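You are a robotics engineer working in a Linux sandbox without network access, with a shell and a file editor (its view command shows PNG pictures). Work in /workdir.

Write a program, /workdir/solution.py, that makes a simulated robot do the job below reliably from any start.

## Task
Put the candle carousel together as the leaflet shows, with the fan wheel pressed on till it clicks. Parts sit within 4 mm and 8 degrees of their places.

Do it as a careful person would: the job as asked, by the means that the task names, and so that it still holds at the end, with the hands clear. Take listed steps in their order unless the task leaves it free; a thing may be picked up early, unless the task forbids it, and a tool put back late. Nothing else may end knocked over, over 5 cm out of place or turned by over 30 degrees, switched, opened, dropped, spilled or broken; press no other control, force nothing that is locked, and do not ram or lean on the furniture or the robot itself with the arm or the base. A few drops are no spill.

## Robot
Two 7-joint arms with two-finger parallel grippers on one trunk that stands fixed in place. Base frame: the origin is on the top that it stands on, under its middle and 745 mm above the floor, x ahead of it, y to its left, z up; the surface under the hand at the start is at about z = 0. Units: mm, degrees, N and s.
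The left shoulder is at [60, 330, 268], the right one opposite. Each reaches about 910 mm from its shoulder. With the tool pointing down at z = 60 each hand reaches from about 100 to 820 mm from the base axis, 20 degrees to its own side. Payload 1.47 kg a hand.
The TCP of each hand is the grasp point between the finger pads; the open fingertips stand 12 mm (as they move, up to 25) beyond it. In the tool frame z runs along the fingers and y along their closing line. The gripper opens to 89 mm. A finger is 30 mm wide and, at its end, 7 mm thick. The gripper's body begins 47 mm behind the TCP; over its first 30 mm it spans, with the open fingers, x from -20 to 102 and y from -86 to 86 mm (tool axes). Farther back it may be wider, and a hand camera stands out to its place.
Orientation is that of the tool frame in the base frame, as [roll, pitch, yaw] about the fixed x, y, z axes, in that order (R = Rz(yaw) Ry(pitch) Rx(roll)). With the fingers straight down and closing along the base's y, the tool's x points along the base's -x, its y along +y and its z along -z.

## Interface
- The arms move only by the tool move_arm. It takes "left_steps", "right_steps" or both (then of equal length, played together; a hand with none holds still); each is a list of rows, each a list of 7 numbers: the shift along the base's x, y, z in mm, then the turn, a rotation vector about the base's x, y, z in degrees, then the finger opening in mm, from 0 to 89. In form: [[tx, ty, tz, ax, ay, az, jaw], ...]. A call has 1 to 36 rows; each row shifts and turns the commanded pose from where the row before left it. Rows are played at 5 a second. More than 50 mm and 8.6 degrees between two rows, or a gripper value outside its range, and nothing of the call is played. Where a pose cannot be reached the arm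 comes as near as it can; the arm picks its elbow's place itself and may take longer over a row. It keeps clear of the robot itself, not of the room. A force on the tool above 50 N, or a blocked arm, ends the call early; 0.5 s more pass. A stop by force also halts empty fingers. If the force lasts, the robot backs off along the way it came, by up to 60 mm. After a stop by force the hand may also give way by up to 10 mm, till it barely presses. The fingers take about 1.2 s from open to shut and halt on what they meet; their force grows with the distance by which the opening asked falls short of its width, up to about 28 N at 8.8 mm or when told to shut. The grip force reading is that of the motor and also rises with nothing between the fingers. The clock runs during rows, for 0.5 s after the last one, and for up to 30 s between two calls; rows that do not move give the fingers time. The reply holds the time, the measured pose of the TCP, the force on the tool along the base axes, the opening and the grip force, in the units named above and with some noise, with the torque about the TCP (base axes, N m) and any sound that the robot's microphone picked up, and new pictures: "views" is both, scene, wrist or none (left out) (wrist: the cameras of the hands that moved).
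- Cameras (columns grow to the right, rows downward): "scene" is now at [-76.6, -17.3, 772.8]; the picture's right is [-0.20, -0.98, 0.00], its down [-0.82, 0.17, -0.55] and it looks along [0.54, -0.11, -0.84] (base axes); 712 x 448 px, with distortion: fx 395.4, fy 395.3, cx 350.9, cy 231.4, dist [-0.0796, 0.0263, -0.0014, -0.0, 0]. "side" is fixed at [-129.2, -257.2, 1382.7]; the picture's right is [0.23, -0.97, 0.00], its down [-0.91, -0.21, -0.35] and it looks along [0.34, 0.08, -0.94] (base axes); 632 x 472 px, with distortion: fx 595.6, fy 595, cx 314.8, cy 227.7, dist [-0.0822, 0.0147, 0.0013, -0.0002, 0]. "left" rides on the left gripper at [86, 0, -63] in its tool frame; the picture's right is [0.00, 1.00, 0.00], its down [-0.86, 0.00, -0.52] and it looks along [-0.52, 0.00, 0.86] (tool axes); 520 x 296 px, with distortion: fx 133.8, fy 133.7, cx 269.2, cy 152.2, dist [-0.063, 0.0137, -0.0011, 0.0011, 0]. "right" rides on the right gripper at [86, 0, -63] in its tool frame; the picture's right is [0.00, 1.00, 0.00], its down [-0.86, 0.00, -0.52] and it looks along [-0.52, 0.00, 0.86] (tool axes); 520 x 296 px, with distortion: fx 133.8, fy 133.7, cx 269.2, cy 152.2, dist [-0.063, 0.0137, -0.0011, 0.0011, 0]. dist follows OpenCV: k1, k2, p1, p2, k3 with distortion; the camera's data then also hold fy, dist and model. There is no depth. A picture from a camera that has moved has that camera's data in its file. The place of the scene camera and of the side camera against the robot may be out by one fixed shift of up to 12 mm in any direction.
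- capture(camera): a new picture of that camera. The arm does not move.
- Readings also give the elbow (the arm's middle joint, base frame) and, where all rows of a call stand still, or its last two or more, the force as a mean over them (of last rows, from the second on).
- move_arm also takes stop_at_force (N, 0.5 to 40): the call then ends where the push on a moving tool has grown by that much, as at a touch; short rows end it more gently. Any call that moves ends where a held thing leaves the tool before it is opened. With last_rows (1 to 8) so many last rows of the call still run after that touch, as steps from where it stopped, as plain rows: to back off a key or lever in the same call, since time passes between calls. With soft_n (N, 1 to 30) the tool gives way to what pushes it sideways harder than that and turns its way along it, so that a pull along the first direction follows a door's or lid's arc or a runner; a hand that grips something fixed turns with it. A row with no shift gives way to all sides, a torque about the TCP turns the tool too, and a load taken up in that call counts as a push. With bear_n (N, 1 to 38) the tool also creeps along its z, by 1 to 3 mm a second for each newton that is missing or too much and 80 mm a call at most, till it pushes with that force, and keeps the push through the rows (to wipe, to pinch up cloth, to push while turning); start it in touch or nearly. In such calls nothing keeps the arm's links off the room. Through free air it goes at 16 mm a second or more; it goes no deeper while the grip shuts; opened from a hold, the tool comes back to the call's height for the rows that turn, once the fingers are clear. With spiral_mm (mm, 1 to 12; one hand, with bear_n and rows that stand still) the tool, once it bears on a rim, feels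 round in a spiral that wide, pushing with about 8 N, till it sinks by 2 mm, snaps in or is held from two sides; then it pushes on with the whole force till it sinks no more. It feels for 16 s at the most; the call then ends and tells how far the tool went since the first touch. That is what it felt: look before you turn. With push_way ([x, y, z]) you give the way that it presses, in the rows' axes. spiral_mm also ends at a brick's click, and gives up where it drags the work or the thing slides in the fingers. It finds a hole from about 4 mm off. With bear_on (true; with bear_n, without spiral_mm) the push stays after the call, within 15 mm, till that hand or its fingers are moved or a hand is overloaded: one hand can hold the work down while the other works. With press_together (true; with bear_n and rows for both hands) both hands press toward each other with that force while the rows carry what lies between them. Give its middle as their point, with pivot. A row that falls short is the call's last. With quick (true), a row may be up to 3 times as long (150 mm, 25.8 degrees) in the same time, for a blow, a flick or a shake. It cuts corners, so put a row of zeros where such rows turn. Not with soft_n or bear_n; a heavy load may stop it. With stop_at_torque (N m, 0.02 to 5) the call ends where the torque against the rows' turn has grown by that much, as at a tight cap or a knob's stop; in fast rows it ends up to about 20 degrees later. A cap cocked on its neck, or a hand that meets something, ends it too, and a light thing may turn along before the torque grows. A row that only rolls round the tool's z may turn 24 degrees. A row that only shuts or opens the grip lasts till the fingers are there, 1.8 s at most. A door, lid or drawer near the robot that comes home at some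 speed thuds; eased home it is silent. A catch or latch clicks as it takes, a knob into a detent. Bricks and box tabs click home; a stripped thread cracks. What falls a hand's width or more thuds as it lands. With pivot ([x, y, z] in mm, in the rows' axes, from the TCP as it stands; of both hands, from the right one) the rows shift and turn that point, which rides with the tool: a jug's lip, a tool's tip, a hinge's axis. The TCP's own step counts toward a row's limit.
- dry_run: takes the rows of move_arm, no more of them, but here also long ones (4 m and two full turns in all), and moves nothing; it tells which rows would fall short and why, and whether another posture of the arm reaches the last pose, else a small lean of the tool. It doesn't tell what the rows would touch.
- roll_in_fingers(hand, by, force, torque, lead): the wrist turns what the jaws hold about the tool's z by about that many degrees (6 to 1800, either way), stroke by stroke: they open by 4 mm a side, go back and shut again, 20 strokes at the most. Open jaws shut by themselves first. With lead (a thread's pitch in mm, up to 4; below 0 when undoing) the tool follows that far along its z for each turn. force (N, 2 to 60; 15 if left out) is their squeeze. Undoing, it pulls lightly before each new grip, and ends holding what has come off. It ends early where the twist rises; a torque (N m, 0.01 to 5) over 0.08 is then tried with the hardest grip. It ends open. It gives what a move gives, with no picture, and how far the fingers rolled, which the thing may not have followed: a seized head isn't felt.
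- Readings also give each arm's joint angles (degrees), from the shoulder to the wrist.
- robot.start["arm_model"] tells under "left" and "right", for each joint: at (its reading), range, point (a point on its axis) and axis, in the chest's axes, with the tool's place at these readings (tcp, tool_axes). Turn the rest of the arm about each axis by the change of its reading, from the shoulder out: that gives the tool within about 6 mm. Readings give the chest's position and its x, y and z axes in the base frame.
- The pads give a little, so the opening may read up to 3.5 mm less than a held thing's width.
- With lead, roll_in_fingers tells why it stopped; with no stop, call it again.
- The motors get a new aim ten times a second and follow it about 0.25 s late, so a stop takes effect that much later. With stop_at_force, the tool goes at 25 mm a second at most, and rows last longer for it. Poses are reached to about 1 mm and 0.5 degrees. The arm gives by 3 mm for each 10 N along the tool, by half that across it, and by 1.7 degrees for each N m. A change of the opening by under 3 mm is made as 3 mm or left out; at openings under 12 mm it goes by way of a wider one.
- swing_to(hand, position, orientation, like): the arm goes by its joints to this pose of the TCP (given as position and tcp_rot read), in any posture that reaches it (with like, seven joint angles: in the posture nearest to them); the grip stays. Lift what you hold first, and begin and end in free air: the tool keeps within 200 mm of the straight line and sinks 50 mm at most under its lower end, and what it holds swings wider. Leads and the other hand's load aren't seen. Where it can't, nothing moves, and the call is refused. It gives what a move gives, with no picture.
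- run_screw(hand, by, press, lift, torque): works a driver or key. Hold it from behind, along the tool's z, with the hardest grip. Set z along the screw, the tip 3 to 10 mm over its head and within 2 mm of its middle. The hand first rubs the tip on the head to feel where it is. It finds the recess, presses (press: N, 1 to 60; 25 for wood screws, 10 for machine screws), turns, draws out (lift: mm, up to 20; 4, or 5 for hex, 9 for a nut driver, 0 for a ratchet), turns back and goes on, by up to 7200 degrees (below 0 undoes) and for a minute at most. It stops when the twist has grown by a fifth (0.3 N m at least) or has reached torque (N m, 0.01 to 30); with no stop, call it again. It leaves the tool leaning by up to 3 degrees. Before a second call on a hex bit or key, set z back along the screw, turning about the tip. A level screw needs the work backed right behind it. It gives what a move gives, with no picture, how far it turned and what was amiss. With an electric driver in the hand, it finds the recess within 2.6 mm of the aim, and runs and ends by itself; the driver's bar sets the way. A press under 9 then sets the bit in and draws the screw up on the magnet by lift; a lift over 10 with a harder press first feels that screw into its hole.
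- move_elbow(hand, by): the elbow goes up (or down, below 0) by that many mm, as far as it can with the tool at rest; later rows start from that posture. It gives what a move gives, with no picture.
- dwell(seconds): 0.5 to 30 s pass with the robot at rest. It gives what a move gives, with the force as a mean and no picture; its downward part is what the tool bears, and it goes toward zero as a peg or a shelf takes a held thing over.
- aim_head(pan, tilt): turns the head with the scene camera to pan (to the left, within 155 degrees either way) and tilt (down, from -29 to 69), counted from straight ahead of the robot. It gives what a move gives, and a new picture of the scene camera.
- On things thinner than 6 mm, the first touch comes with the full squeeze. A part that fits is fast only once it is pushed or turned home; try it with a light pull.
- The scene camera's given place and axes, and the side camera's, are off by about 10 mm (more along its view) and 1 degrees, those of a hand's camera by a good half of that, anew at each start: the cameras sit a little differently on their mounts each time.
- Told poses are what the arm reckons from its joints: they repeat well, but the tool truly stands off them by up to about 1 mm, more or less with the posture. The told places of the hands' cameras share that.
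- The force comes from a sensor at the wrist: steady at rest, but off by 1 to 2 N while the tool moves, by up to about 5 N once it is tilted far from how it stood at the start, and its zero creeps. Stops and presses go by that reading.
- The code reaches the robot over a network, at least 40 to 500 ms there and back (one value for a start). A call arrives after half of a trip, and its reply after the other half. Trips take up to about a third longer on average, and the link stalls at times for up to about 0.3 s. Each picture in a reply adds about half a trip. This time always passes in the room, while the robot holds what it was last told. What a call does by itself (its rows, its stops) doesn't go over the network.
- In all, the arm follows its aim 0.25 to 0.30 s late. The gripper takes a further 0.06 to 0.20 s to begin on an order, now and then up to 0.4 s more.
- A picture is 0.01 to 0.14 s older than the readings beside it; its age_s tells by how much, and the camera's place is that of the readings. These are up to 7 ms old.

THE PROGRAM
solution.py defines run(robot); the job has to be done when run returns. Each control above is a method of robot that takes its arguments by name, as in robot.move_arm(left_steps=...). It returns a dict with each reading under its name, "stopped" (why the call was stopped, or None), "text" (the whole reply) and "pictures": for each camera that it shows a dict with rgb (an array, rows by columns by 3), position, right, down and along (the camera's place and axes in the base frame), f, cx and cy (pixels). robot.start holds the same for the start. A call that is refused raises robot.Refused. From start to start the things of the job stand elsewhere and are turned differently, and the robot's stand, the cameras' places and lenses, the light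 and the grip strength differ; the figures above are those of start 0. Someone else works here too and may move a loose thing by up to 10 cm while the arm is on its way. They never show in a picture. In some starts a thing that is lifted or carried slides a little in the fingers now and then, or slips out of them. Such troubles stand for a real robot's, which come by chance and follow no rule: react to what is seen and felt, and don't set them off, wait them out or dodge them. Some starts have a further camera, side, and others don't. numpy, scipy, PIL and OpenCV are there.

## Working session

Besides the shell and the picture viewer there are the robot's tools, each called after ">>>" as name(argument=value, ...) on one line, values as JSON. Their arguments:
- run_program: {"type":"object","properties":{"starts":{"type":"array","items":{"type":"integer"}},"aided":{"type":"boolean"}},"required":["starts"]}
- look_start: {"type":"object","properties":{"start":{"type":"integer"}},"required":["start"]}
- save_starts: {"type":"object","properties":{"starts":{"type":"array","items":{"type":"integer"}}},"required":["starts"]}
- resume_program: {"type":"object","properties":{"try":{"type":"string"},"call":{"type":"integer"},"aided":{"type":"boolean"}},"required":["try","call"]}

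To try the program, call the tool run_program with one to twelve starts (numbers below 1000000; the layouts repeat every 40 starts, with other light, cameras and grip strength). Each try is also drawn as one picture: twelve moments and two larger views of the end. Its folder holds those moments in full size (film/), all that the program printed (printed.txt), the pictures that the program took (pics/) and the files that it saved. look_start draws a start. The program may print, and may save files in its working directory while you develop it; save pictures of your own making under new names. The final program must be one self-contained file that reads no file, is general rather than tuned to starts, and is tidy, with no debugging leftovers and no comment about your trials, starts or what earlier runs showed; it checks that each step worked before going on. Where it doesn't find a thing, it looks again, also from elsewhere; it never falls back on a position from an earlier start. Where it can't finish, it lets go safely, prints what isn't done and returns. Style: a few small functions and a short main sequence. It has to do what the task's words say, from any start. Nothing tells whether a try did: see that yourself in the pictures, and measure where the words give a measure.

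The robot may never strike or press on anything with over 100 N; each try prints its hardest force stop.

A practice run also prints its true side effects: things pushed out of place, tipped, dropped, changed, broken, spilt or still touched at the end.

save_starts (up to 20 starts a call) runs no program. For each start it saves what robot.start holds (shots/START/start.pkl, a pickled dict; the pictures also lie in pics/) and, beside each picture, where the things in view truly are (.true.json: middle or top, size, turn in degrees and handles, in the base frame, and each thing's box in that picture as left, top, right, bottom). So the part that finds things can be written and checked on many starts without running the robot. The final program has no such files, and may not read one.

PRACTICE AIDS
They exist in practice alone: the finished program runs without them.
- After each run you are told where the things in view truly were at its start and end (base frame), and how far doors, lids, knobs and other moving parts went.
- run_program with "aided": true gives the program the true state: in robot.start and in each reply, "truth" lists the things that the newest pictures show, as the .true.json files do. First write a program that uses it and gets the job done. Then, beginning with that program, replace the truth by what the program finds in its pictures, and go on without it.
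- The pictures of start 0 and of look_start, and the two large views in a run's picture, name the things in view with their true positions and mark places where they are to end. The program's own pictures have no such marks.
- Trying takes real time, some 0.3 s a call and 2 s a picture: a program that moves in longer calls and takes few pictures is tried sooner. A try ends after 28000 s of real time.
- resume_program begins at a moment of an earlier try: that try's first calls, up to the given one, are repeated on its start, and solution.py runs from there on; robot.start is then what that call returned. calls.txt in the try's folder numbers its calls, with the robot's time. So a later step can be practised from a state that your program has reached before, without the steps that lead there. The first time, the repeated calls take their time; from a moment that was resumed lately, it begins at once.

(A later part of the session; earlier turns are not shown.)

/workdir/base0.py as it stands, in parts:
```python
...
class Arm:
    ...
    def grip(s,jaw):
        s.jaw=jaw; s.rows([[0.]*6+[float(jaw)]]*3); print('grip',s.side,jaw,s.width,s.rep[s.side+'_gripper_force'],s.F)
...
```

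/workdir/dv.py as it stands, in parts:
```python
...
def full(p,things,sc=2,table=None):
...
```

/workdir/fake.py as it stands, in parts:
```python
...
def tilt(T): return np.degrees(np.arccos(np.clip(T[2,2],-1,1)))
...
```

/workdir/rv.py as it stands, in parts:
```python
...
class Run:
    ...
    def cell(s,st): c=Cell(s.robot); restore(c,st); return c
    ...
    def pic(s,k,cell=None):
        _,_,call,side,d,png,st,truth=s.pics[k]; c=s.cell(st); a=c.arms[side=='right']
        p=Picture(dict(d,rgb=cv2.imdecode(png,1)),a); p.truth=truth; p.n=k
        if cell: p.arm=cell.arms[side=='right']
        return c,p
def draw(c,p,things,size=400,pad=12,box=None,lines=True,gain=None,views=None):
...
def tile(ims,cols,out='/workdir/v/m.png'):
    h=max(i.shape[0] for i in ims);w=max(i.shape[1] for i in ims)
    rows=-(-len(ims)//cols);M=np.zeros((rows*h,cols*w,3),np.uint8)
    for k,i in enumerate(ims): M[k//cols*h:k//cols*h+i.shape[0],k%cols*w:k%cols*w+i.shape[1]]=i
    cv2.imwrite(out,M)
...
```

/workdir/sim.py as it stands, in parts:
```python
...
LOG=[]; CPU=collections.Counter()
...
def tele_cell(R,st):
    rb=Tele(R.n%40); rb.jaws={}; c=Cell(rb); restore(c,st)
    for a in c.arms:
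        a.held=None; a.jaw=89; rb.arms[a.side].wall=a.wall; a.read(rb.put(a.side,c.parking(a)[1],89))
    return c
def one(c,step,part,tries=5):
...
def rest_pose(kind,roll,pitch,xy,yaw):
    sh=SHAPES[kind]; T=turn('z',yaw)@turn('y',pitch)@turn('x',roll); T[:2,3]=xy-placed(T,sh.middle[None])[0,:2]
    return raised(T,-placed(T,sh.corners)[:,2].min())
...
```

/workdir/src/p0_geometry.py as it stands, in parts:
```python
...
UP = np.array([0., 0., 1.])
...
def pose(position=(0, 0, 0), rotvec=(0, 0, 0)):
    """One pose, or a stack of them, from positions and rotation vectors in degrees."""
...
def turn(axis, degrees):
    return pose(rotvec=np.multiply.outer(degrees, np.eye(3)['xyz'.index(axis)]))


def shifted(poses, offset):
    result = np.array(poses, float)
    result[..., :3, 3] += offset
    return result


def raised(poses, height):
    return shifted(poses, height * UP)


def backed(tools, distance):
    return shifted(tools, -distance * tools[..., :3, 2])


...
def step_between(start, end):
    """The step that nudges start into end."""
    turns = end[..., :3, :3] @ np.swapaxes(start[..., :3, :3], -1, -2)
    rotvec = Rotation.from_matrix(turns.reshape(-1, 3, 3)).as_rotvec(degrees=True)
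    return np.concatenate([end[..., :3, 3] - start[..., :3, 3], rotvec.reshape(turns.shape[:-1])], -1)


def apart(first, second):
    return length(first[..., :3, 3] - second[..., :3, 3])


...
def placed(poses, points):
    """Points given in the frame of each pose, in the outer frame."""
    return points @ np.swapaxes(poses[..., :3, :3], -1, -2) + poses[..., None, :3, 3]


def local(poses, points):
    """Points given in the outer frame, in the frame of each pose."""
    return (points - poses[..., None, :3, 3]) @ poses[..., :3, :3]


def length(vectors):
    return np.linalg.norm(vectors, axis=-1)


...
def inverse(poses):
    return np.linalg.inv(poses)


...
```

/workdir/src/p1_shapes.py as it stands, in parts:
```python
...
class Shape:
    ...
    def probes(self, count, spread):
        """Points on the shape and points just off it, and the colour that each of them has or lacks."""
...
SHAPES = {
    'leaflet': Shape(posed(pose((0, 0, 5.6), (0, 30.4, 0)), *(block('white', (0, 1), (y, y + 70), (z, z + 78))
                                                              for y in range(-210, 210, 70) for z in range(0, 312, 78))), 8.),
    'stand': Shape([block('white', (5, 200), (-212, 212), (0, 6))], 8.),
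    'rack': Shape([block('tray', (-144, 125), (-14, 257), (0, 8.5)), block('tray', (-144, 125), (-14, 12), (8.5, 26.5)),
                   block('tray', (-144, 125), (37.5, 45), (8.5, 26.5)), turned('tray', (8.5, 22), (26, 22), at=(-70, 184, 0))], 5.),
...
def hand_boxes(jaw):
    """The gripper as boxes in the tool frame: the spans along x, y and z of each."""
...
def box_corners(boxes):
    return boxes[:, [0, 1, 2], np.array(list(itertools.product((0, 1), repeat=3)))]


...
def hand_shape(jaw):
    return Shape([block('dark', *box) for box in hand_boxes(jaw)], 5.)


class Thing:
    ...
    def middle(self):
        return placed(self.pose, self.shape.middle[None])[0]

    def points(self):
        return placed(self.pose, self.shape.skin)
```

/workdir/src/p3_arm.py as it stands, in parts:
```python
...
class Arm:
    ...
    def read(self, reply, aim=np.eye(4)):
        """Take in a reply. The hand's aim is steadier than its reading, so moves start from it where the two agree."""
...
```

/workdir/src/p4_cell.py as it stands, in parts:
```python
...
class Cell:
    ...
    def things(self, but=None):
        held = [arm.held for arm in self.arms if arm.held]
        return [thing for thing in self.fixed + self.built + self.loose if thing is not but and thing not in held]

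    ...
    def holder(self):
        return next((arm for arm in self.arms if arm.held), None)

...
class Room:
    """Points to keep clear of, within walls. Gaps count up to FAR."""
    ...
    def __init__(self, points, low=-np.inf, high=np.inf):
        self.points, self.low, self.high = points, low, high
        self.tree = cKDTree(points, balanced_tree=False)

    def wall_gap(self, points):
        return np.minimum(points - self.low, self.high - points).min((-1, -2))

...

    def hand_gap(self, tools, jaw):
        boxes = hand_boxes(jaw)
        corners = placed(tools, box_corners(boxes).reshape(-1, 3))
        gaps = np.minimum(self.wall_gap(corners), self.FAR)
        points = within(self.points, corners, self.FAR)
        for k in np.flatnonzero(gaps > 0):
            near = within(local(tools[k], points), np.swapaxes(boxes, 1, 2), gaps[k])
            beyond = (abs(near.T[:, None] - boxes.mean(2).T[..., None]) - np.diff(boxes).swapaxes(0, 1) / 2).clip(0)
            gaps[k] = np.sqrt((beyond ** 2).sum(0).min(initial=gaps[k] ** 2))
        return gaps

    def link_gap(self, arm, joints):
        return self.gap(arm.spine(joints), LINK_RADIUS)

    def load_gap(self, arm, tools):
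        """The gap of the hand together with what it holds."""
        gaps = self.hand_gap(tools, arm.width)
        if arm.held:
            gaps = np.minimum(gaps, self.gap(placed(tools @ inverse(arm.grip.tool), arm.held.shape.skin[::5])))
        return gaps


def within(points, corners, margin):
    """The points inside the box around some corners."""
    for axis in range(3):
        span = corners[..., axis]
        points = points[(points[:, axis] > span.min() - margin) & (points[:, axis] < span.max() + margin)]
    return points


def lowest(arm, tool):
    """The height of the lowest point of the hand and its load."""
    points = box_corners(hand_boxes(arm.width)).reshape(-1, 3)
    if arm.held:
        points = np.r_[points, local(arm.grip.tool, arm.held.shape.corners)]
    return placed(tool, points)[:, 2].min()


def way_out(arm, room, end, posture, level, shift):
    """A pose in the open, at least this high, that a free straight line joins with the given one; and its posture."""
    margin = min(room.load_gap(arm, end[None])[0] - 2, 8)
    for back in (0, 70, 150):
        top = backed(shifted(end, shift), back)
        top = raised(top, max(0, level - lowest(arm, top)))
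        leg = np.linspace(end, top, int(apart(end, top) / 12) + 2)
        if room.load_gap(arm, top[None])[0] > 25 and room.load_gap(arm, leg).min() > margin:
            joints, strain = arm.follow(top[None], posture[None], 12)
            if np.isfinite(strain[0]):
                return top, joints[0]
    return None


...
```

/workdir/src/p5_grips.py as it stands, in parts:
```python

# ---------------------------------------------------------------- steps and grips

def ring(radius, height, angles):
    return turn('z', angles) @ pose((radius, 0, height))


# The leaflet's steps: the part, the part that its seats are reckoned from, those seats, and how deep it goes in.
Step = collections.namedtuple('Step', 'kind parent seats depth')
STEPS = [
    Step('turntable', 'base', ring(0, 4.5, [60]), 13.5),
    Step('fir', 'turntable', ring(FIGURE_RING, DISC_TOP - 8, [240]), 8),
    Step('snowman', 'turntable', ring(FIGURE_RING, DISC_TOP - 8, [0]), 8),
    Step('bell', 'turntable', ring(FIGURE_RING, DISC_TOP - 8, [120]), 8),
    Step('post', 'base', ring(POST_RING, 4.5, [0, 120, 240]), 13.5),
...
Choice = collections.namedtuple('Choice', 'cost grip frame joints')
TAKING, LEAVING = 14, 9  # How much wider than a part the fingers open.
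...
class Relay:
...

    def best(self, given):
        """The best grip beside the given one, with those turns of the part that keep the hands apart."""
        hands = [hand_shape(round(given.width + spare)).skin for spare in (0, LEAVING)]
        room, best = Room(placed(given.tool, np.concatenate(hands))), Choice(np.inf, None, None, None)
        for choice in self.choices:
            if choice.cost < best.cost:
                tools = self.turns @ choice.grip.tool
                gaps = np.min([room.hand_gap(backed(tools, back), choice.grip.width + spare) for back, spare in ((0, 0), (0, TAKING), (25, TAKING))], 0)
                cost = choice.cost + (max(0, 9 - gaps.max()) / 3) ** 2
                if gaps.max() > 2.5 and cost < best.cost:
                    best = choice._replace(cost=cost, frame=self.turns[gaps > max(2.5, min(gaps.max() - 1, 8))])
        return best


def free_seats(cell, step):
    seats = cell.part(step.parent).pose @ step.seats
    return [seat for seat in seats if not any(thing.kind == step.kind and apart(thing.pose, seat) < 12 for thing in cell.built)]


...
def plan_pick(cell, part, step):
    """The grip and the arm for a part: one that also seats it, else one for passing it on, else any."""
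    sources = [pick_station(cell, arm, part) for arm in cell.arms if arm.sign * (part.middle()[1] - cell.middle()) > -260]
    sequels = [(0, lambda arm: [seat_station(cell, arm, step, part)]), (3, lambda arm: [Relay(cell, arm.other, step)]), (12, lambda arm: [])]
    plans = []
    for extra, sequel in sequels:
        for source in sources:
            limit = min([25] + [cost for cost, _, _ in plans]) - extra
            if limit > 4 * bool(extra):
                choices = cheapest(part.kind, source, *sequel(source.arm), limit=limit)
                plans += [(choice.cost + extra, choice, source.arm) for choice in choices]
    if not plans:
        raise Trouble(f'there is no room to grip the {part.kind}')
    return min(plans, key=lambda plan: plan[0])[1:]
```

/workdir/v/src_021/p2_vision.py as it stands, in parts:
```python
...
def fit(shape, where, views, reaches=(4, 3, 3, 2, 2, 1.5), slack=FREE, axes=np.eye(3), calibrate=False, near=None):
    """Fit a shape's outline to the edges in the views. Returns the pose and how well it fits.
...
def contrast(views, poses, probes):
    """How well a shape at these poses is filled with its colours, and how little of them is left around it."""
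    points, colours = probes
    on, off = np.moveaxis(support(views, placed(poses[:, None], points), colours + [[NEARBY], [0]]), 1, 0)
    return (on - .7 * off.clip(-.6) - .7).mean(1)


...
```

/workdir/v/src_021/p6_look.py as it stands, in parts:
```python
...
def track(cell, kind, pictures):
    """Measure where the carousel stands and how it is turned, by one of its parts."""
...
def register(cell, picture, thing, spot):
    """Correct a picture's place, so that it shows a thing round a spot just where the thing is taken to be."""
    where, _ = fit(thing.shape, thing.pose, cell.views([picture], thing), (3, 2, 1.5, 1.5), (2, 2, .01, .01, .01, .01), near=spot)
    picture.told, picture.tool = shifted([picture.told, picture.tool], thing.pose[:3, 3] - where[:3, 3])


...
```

View /workdir/v/m.png

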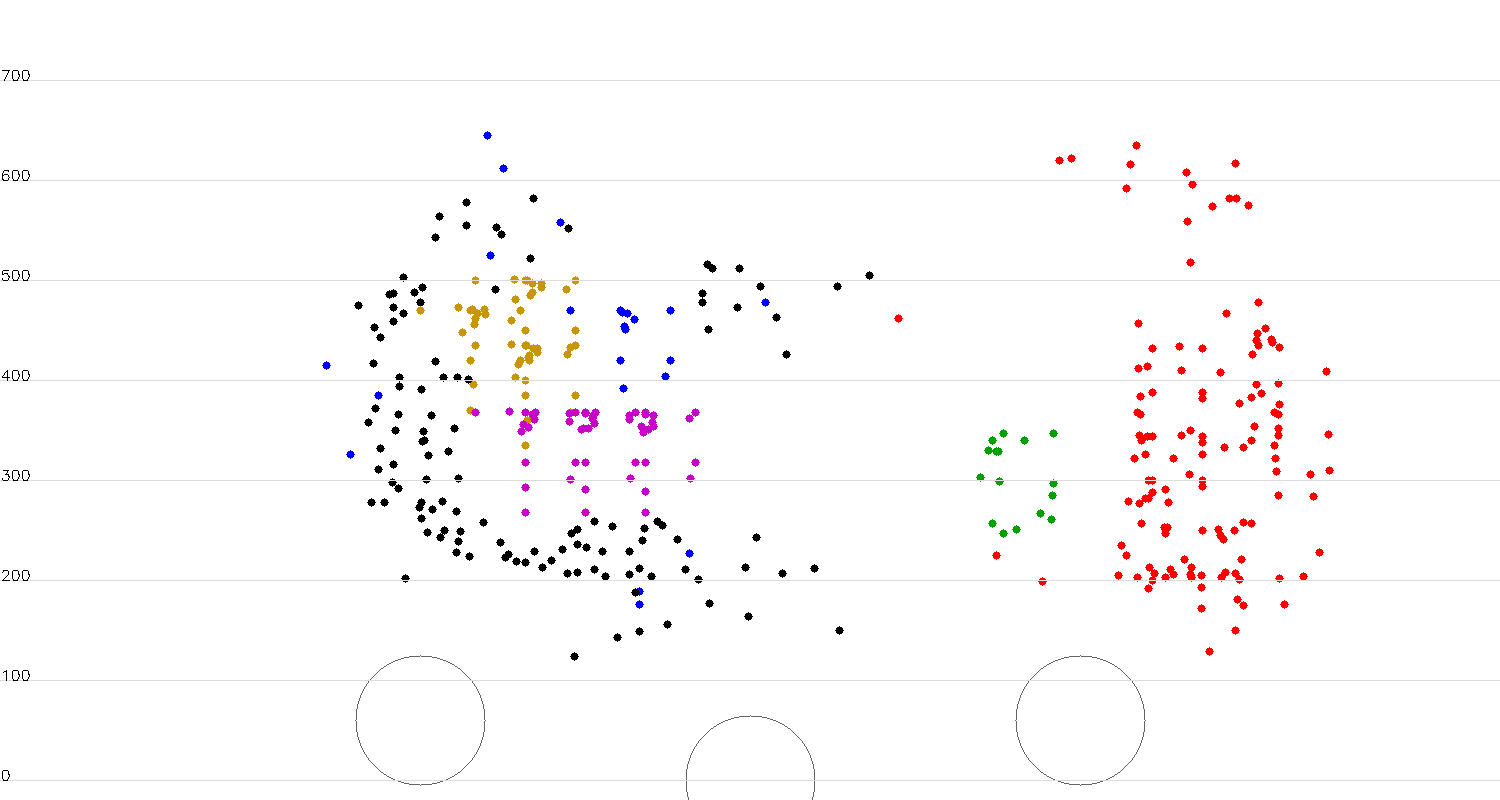

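View /workdir/v/m2.png

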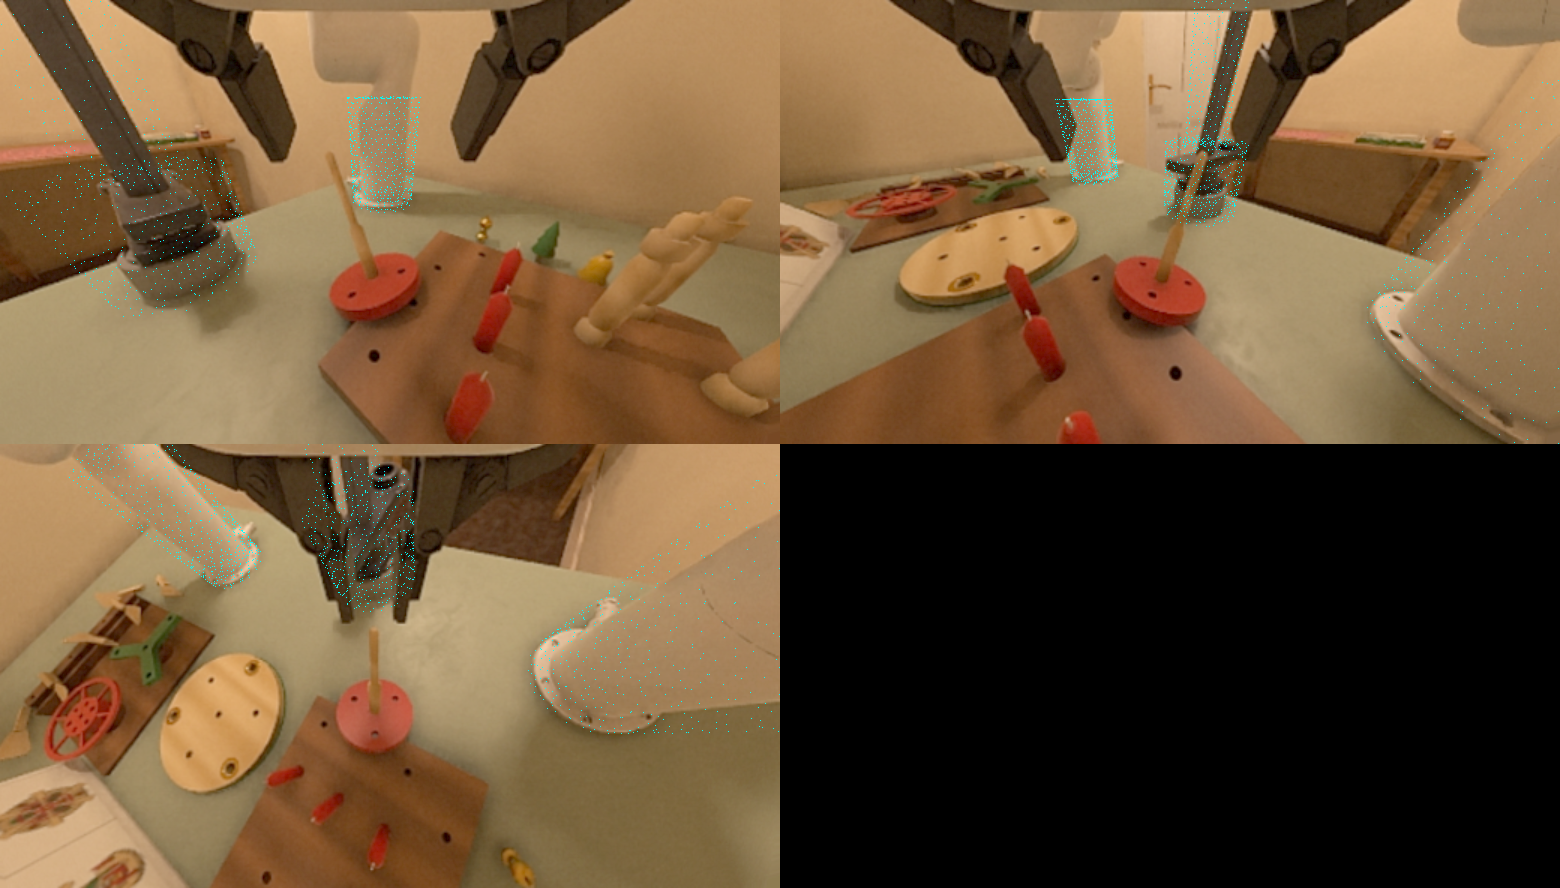

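```bash
cd /workdir && export OMP_NUM_THREADS=1; cat >> sim.py <<'E'
def cell_before(R,step,rng):
    sts=[r for r in R.states if r[1]=='mount']
    cs=[r for r in sts if sum(t[0]==step.kind for t in r[4]['built'])<len(step.seats) and all(sum(t[0]==s.kind for t in r[4]['built'])==len(s.seats) for s in STEPS[:[s.kind for s in STEPS].index(step.kind)])]
    return tele_cell(R,cs[rng.integers(len(cs))][4]) if cs else None
def scatter(c,kind,roll,pitch,rng,gap=1.5,far=1e9,box=None):
    tree=cKDTree(np.concatenate([t.points() for t in c.things()]))
    for _ in range(3000):
        T=rest_pose(kind,roll,pitch,rng.uniform(*(box or ((110,c.low[1]+70),(c.high[0]-70,c.high[1]-70)))),rng.uniform(0,360)); P=placed(T,SHAPES[kind].skin); d=tree.query(P)[0].min()
        m=P.mean(0)
        if gap<d<far and not any((abs(local(t.pose,m[None])[0]-t.shape.middle)[:2]<np.ptp(t.shape.corners,axis=0)[:2]/2).all() for t in c.fixed[1:]+c.built[:1]) and length(m[:2]-(60,330*np.sign(m[1])))>140: return Thing(kind,T),d
def trial(s,k,roll,pitch,rng,tries=5,**kw):
    R=RUNS.setdefault(s,None) or Run(f'021_start{s}'); RUNS[s]=R; step=STEPS[k]; c=cell_before(R,step,rng)
    if not c: return
    c.loose=[t for t in c.loose if t.kind!=step.kind]
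    part,d=scatter(c,step.kind,roll,pitch,rng,**kw); t=time.process_time(); m=part.middle()
    with contextlib.redirect_stdout(io.StringIO()): ok=one(c,step,part,tries)
    print(s,step.kind,roll,m[:2].round(),'d%.0f'%d,ok,'%.0fs'%(time.process_time()-t),' '.join(LOG).replace('there is ','').replace('the ',''),flush=True)
RUNS={}
E
cat > t.py <<'E'
from sim import *
rng=np.random.default_rng(1)
for s in (2,3,4,5,6,7,9):
    for k,roll in((0,20),(1,0),(2,90),(3,95)): trial(s,k,roll,0,rng,box=((120,-100),(190,180)))
print(CPU)
E
cat > t2.py <<'E'
from sim import *
rng=np.random.default_rng(2)
for s in (2,3,4,5,6,7,9):
    for roll,pitch,far in((-77,-4,6),(-77,-4,15),(-77,-4,1e9),(103,-4,30)): trial(s,8,roll,pitch,rng,far=far,box=((120,-600),(630,-150)))
print(CPU)
E
timeout 560 python t.py > v/a.txt & timeout 560 python t2.py > v/b.txt; wait; cat v/a.txt v/b.txt | cut -c1-250
```

```text
2 turntable 20 [142.  19.] d26 True 3s l w8 x0 c1.5 l0
2 fir 0 [149.  54.] d46 True 4s l w22 x2 c1.3 l20
2 snowman 90 [158.  -8.] d51 True 40s r w25 x-8 c5.3 l10 > l w18 x-9 c3.1 l54
2 bell 95 [141.  27.] d54 True 46s l w26 x8 c4.4 l15 > r w7 x-2 c2.6 l48
3 turntable 20 [148. -43.] d19 True 2s l w8 x0 c0.8 l20
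3 fir 0 [173. -21.] d43 True 3s l w22 x2 c1.3 l20
3 snowman 90 [189. 169.] d60 True 62s r w25 x-8 c5.3 l10 > l w18 x-9 c3.1 l51
3 bell 95 [158. -22.] d47 True 27s l w26 x9 c4.6 l5 > r w7 x3 c2.8 l45
4 turntable 20 [188.  44.] d55 True 2s l w8 x0 c0.8 l20
4 fir 0 [164. 117.] d79 True 3s l w22 x2 c1.4 l20
4 snowman 90 [123.  48.] d44 True 4s r w18 x3 c6.2 l50
4 bell 95 [124.  80.] d53 True 21s r w26 x-10 c4.4 l5 > l w7 x-2 c2.6 l34
5 turntable 20 [162. -27.] d19 True 3s l w8 x0 c1.5 l0
5 fir 0 [156.  43.] d58 True 3s l w22 x2 c1.3 l20
5 snowman 90 [177.  91.] d21 True 68s r w25 x8 c5.4 l10 > l w18 x-9 c3.1 l45
5 bell 95 [133. 125.] d70 True 29s r w7 x5 c7.3 l45
6 turntable 20 [126. 139.] d49 True 4s r w8 x-3 c1.7 l10
6 fir 0 [181.  32.] d34 True 4s r w22 x2 c1.4 l20
6 snowman 90 [120.  81.] d52 True 76s l w25 x-8 c5.7 l10 > r w18 x-9 c3.1 l60
6 bell 95 [165. 125.] d93 True 33s r w26 x-10 c4.3 l5 > l w7 x-2 c2.6 l50
7 turntable 20 [124. 131.] d32 True 5s r w8 x0 c0.8 l20
7 fir 0 [146. -11.] d61 True 3s l w22 x2 c1.3 l20
7 snowman 90 [148. -98.] d22 True 82s l w25 x9 c5.5 l0 > r w18 x-9 c3.7 l44
2 vane -77 [ 362. -518.] d2 True 12s r w2 x85 c5.9 l31 > l w10 x22 c2.2 l70
2 vane -77 [ 496. -519.] d5 True 10s r w2 x80 c6.3 l34 > l w10 x22 c2.1 l43
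2 vane -77 [ 231. -590.] d93 True 7s r w2 x85 c5.3 l43 > l w10 x22 c2.1 l43
2 vane 103 [ 251. -402.] d5 True 6s r w2 x90 c10.1 l20 > l w10 x22 c2.1 l37
3 vane -77 [ 533. -433.] d3 True 7s r w22 x-15 c7.2 l4 > l w10 x27 c2.9 l38
3 vane -77 [ 571. -325.] d3 True 6s r w2 x85 c6.1 l43 > l w10 x27 c2.9 l58
3 vane -77 [ 592. -368.] d21 True 9s r w2 x86 c8.3 l34 > l w10 x27 c2.9 l52
3 vane 103 [ 191. -175.] d13 False 159s l w2 x85 c7.5 l31 > [no place for hands to meet] > [no place for hands to meet] > [no place for hands to meet] PUT l w2 x76 c6.9 l31 > [no place for hands to meet] PUT l w2 x76 c6.9 l31 > [no place for hands to
4 vane -77 [ 592. -329.] d5 True 6s r w2 x84 c7.0 l45 > l w10 x22 c3.4 l60
4 vane -77 [ 209. -225.] d3 True 22s r w2 x90 c7.4 l43 [no free way for right hand] r w2 x90 c7.4 l43 > l w10 x22 c3.4 l75
4 vane -77 [ 228. -484.] d30 True 10s r w2 x90 c7.7 l43 > l w10 x22 c3.4 l64
4 vane 103 [ 215. -398.] d12 True 10s r w2 x86 c6.3 l43 > l w10 x22 c2.1 l45 [no free way for left hand] > l w10 x22 c2.1 l42
5 vane -77 [ 463. -174.] d2 True 10s r w2 x90 c9.1 l20 > l w10 x22 c2.1 l71
5 vane -77 [ 187. -522.] d4 True 5s r w2 x86 c6.5 l43 > l w10 x22 c2.1 l73
5 vane -77 [ 531. -548.] d40 True 8s r w22 x-10 c6.8 l4 > l w10 x32 c3.2 l45
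5 vane 103 [ 181. -476.] d22 True 8s r w2 x86 c6.3 l43 > l w10 x22 c2.1 l36
6 vane -77 [ 581. -397.] d2 True 9s r w2 x86 c5.5 l43 > l w10 x22 c2.1 l84
6 vane -77 [ 599. -457.] d14 True 9s r w2 x80 c6.2 l34 > l w10 x22 c2.1 l69
6 vane -77 [ 161. -157.] d49 True 13s l w2 x86 c9.6 l24 > r w10 x22 c2.1 l80
6 vane 103 [ 615. -324.] d2 False 96s r w22 x-15 c6.7 l4 > [no place for hands to meet] > [no place for hands to meet] > [no place for hands to meet] PUT r w22 x-15 c7.1 l4 > [no place for hands to meet] PUT r w22 x-15 c7.1 l4 > [no place for hands t
7 vane -77 [ 507. -518.] d4 True 7s r w2 x85 c5.5 l43 > l w10 x22 c2.2 l52
7 vane -77 [ 159. -434.] d10 True 11s r w2 x85 c8.5 l31 > l w10 x22 c2.1 l73
7 vane -77 [ 541. -408.] d17 True 12s r w2 x84 c5.7 l45 > l w10 x22 c2.1 l56
7 vane 103 [ 121. -464.] d29 True 8s r w2 x90 c6.3 l31 > l w10 x22 c2.2 l41
9 vane -77 [ 582. -335.] d2 True 57s r w22 x-10 c11.3 l12 > [no place for hands to meet] > [no place for hands to meet] > [no place for hands to meet] PUT r w2 x79 c8.6 l24 > l w10 x22 c2.1 l56 [no free way for left hand] PUT r w2 x84 c4.6 l10 > l w1
9 vane -77 [ 182. -501.] d9 True 27s r w12 x27 c7.0 l14 > [other hand cannot take vane] > [other hand cannot take vane] > [other hand cannot take vane] PUT l w2 x85 c4.6 l19 > r w10 x22 c2.2 l62
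```

```bash
cd /workdir && python - <<'E'
def sub(f,a,b):
    s=open(f).read(); assert s.count(a)==1,(f,a,s.count(a)); open(f,'w').write(s.replace(a,b))
def cut(f,a,b,new):
    s=open(f).read(); i=s.index(a); j=s.index(b,i) if b else len(s); open(f,'w').write(s[:i]+new+s[j:])
f='src/p4_cell.py'
cut(f,"    def hand_gap(","    def link_gap(",'''    def hand_gap(self, tools, jaw):
        boxes = hand_boxes(jaw)
        corners = placed(tools, box_corners(boxes).reshape(-1, 3))
        gaps = np.minimum(self.wall_gap(corners), self.FAR)
        points = within(self.columns, corners, self.FAR)
        middles, halves = np.float32([boxes.mean(2).T, np.ptp(boxes, axis=2).T / 2])[..., None]
        for k in np.flatnonzero(gaps > 0):
            tool = np.float32(tools[k, :3])
            near = within(tool[:, :3].T @ (points - tool[:, 3:]), np.swapaxes(boxes, 1, 2), gaps[k])
            beyond = np.maximum(abs(near[:, None] - middles) - halves, 0) ** 2
            gaps[k] = np.sqrt(sum(beyond).min(initial=gaps[k] ** 2))
        return gaps

''')
sub(f,"self.points, self.low, self.high = points, low, high","self.columns, self.low, self.high = np.ascontiguousarray(points.T, np.float32), low, high")
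cut(f,"def within(","def lowest(",'''def within(columns, corners, margin):
    """Of some points, given as columns, those inside the box around the corners."""
    corners = np.float32(corners).reshape(-1, 3, 1)
    return columns.compress(((columns > corners.min(0) - margin) & (columns < corners.max(0) + margin)).all(0), 1)


''')
sub(f,"""    for back in (0, 70, 150):
        top = backed(shifted(end, shift), back)
""","""    for aside in np.r_[np.outer((0, -70, -150), end[:3, 2]), ring(80, 0, range(0, 360, 60))[:, :3, 3]]:
        top = shifted(end, shift + aside)
""")
sub(f,"""room.load_gap(arm, leg).min() > margin:""","""all(room.load_gap(arm, tool[None])[0] > margin for tool in leg):""")
f='src/p5_grips.py'
cut(f,"def ring(","# The leaflet's steps","")
sub(f,"# ---------------------------------------------------------------- steps and grips\n\n","# ---------------------------------------------------------------- steps and grips\n\n")
sub('src/p0_geometry.py',"def shifted(",'''def ring(radius, height, angles):
    return turn('z', angles) @ pose((radius, 0, height))


def shifted(''')
cut(f,"    def best(self, given):","def free_seats(",'''    def best(self, given):
        """The best grip beside the given one, with those turns of the part that keep the hands apart."""
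        hands = np.concatenate([hand_shape(round(given.width + spare)).skin for spare in (0, LEAVING)])
        room, best = Room(placed(given.tool, hands[hands[:, 2] > -130])), Choice(np.inf, None, None, None)
        for choice in self.choices:
            if choice.cost < best.cost:
                tools, gaps = self.turns @ choice.grip.tool, np.full(len(self.turns), 9.)
                for back, spare in ((0, 0), (0, TAKING), (25, TAKING)):
                    if (free := gaps > 2.5).any():
                        gaps[free] = np.minimum(gaps[free], room.hand_gap(backed(tools[free], back), choice.grip.width + spare))
                cost = choice.cost + ((9 - gaps.max()) / 3) ** 2
                if gaps.max() > 2.5 and cost < best.cost:
                    best = choice._replace(cost=cost, frame=self.turns[gaps > max(2.5, gaps.max() - 1)])
        return best


''')
E
head -12 src/p5_grips.py; export OMP_NUM_THREADS=1; python t.py | cut -c1-140 | tail -32 | head -22 & timeout 500 python t2.py 2>/dev/null; wait
```

```text
# ---------------------------------------------------------------- steps and grips

# The leaflet's steps: the part, the part that its seats are reckoned from, those seats, and how deep it goes in.
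Step = collections.namedtuple('Step', 'kind parent seats depth')
STEPS = [
    Step('turntable', 'base', ring(0, 4.5, [60]), 13.5),
    Step('fir', 'turntable', ring(FIGURE_RING, DISC_TOP - 8, [240]), 8),
    Step('snowman', 'turntable', ring(FIGURE_RING, DISC_TOP - 8, [0]), 8),
    Step('bell', 'turntable', ring(FIGURE_RING, DISC_TOP - 8, [120]), 8),
    Step('post', 'base', ring(POST_RING, 4.5, [0, 120, 240]), 13.5),
6 vane 103 [ 614. -324.] d2 True 4s r w2 x85 c8.8 l19 > l w10 x27 c3.1 l45
9 vane -77 [ 581. -336.] d2 True 5s r w22 x-15 c6.7 l4 > l w10 x27 c2.4 l41
Thu Dec 24 17:11:52 2026    v/prof

         5414065 function calls (5408680 primitive calls) in 12.363 seconds

   Ordered by: cumulative time
   List reduced from 427 to 22 due to restriction <22>

   ncalls  tottime  percall  cumtime  percall filename:lineno(function)
        1    0.000    0.000   12.363   12.363 {built-in method builtins.exec}
        1    0.000    0.000   12.363   12.363 <string>:1(<module>)
        1    0.000    0.000   12.363   12.363 /workdir/sim.py:74(trial)
        1    0.000    0.000   12.236   12.236 /workdir/sim.py:45(one)
        1    0.000    0.000   12.236   12.236 <string>:1532(mount)
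     17/6    0.001    0.000   12.208    2.035 /workdir/sim.py:31(w)
        7    0.010    0.001    9.968    1.424 <string>:1044(cheapest)
        1    0.000    0.000    9.325    9.325 <string>:1387(pick_up)
        1    0.001    0.001    9.256    9.256 <string>:1121(plan_pick)
     4181    3.293    0.001    6.035    0.001 <string>:833(hand_gap)
      316    0.033    0.000    5.143    0.016 <string>:1023(rate)
      314    0.003    0.000    5.030    0.016 <string>:1039(best)
      469    0.524    0.001    4.557    0.010 <string>:694(follow)
       33    0.031    0.001    4.301    0.130 <string>:1074(best)
3 vane 103 [ 192. -175.] d11 True 9s l w22 x-10 c6.8 l4 > r w10 x32 c3.2 l38
```

```bash
cd /workdir && export OMP_NUM_THREADS=1; grep -nE "picture" runs/021_start7/trace.txt | awk '$2>500 && $2<605' | cut -c1-120; cat > t.py <<'E'
from rv import *
R=Run('021_start7')
ks=[k for k,r in R.pics.items() if 517<=r[2]<=552]; print(ks)
ims=[]
for k in ks:
    c,p=R.pic(k); a=c.holder(); ims.append(draw(c,p,[a.held],size=500,pad=25))
tile(ims,3)
E
python t.py
```

```text
468: 501  769       picture 110 R [ 417.5 -495.3  143.   179.8   29.9 -136.7] 
469: 503  771       picture 111 R [ 448.3 -487.3  142.3  180.    30.1  -16.8] 
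477: 507  777       picture 112 R [ 425.  -511.7   98.2 -179.9    0.   -97.8] 
482: 518  792     picture 113 R [ 263.8 -114.   235.9 -179.8   -0.2   29. ] 
483: 519  793     picture 114 L [ 216.6   54.7  312.8 -179.9   59.9   98. ] 
492: 524  800     picture 115 R [ 263.3 -116.8  237.  -179.8   -0.4   28.5] 
493: 525  801     picture 116 L [ 216.6   54.7  312.8 -179.9   59.9   98. ] 
506: 549  835     picture 117 R [ 264.4 -117.5  237.6  179.9   -0.3   29.1] 
507: 550  836     picture 118 L [ 216.6   54.7  312.8 -179.9   59.9   98. ] 
528: 601  914     picture 119 R [ 260.7 -116.8  254.5 -179.8    0.1   28.6] 
529: 602  915     picture 120 L [ 216.6   54.7  312.8 -179.9   59.9   98. ] 
[113, 114, 115, 116, 117, 118]
```

View /workdir/v/m.png

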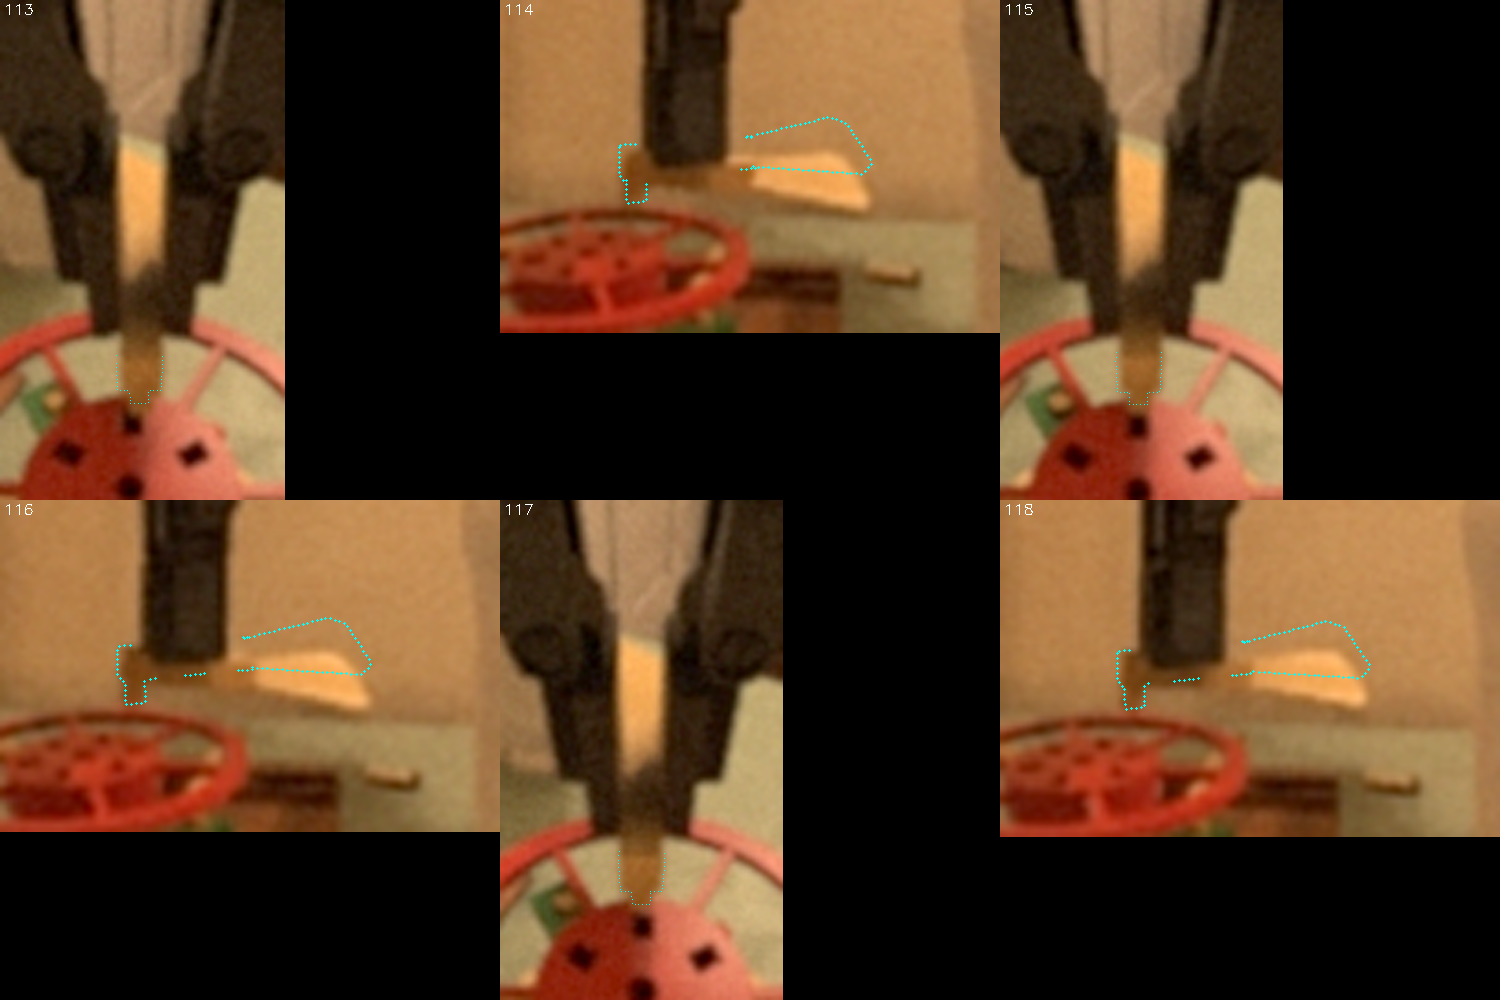

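```bash
cd /workdir && export OMP_NUM_THREADS=1; cat > t.py <<'E'
from rv import *
def mh(cell,arm,pictures,tips,slides,bias=.05):
    part, views, axes = arm.held, cell.views(pictures, arm.held), arm.tool[:3, :3]
    pad = arm.tool @ pose((0, 0, 15))
    hyp=[(s,t) for s in slides for t in tips]
    slips = [pad @ turn('y', tip) @ inverse(pad) @ raised(part.pose, -slide) for slide,tip in hyp]
    fits = [fit(part.shape, slip, views, (5, 4, 3, 2, 2, 1.5), (3, 2, 3, .7, 2, .7), axes) for slip in slips]
    scores = np.array([np.mean([fit(part.shape, where, [view], (1.5,))[1] for view in views]) for where, _ in fits])
    k=np.argmax(scores + bias * (np.arange(len(fits)) == 0)); where=fits[k][0]
    s=step_between(part.pose@pose(part.shape.middle),where@pose(part.shape.middle))
    con=contrast(views,np.array([f[0] for f in fits]),part.shape.probes(300,8))
    return hyp[k],(s.reshape(2,3)@axes).ravel(),'%.2f %.2f con %.2f %.2f'%(scores[0],scores[k],con[0],con[k]),where
for s in sys.argv[1:]:
    R=Run(f'021_start{s}')
    for k,r in R.pics.items():
        if k+1 in R.pics and R.pics[k+1][2]==r[2]+1 and R.pics[k+1][3]!=r[3]:
            c,p2=R.pic(k+1); a=c.holder()
            if not a or a.side!=r[3] or a.held.pose[2,3]>260: continue
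            p=R.pic(k,c)[1]; step=[x for x in STEPS if x.kind==a.held.kind][0]
            track(c,step.parent,[p,p2])
            for q in (p,p2): register(c,q,c.part(step.parent),a.held.pose[:3,3]-18*UP)
            o=mh(c,a,[p,p2],(0,-14,14,-30,30),(0,8)); n=mh(c,a,[p,p2],(0,-7,7,-15,15,-28,28),(0,5,10))
            if o[0]!=(0,0) or n[0]!=(0,0):
                mid=placed(n[3],a.held.shape.middle[None])[0]; ts=sorted([t for t in p2.truth or [] if a.held.kind in t['name']],key=lambda t:length(t['centre']-mid))
                print(s,k,a.held.kind,*o[:3],'|',*n[:3],'T',((ts[0]['centre']-mid)@a.tool[:3,:3],ts[0]['tilt'],round(tilt(n[3]))) if ts else '',flush=True)
E
timeout 550 python t.py 7 2 3 4 > v/a.txt & timeout 550 python t.py 5 6 8 9 > v/b.txt; wait; cat v/a.txt v/b.txt | sed 's/array//; s/  */ /g' | cut -c1-230
```

```text
7 113 vane (0, 0) [ 0.5 -0.2 1. -0. -0.5 -0. ] 0.26 0.26 con -0.45 -0.45 | (5, 7) [ 0.6 -0.2 9.1 -0. 7.6 -0.1] 0.26 0.34 con -0.47 -0.28 T (([-81.8, 326.8, 169.7]), 0, 8)
7 117 vane (0, 0) [-0.9 0.1 1.5 -0. -0.2 0. ] 0.30 0.30 con -0.38 -0.38 | (0, 7) [0.3 0.1 6.2 0. 6.9 0. ] 0.30 0.35 con -0.33 -0.30 T (([-81.1, 322.6, 174.3]), 0, 7)
2 171 vane (0, 0) [ 1.1 -0.2 1.8 0. -0. -0.1] 0.31 0.31 con -0.42 -0.42 | (0, 7) [ 2.5 -0.2 6.6 0.1 6.6 -0.1] 0.31 0.38 con -0.51 0.07 T (([-0.4, 0.8, 0.5]), 7, 7)
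2 173 vane (0, 0) [ 1. 0.1 1.1 0. 0.2 -0.1] 0.30 0.30 con -0.34 -0.34 | (0, 7) [ 2.2 0.1 5.2 0.1 6.6 -0. ] 0.30 0.38 con -0.37 0.09 T (([-1.3, 0.7, 0.2]), 7, 7)
3 49 bell (8, 0) [ 6.5 0.2 7. -0. -0.9 0. ] 0.12 0.49 con -0.57 -0.11 | (10, -7) [ 6.9 0.1 7. -0. -6.8 0. ] 0.12 0.51 con -0.51 -0.07 T (([ 1.6, -0.1, -0.2]), 6, 7)
9 70 fir (0, -14) [ -1.8 -1.5 3.3 0.1 -13.8 -0. ] 0.25 0.31 con -0.64 -0.58 | (5, -7) [-3.2 -1.5 4.7 0.1 -7.2 -0. ] 0.25 0.33 con -0.54 -0.47 T (([ 1.2, 1.3, -0.5]), 5, 7)
9 141 candle (8, 0) [-0. 2. 10.5 0.1 -0.6 -0. ] 0.55 0.62 con -0.17 0.06 | (10, 0) [-0.1 1.9 10.8 -0. -0.5 -0. ] 0.55 0.62 con -0.11 0.02 T (([ 0. , -1.2, 0.7]), 2, 0)
```

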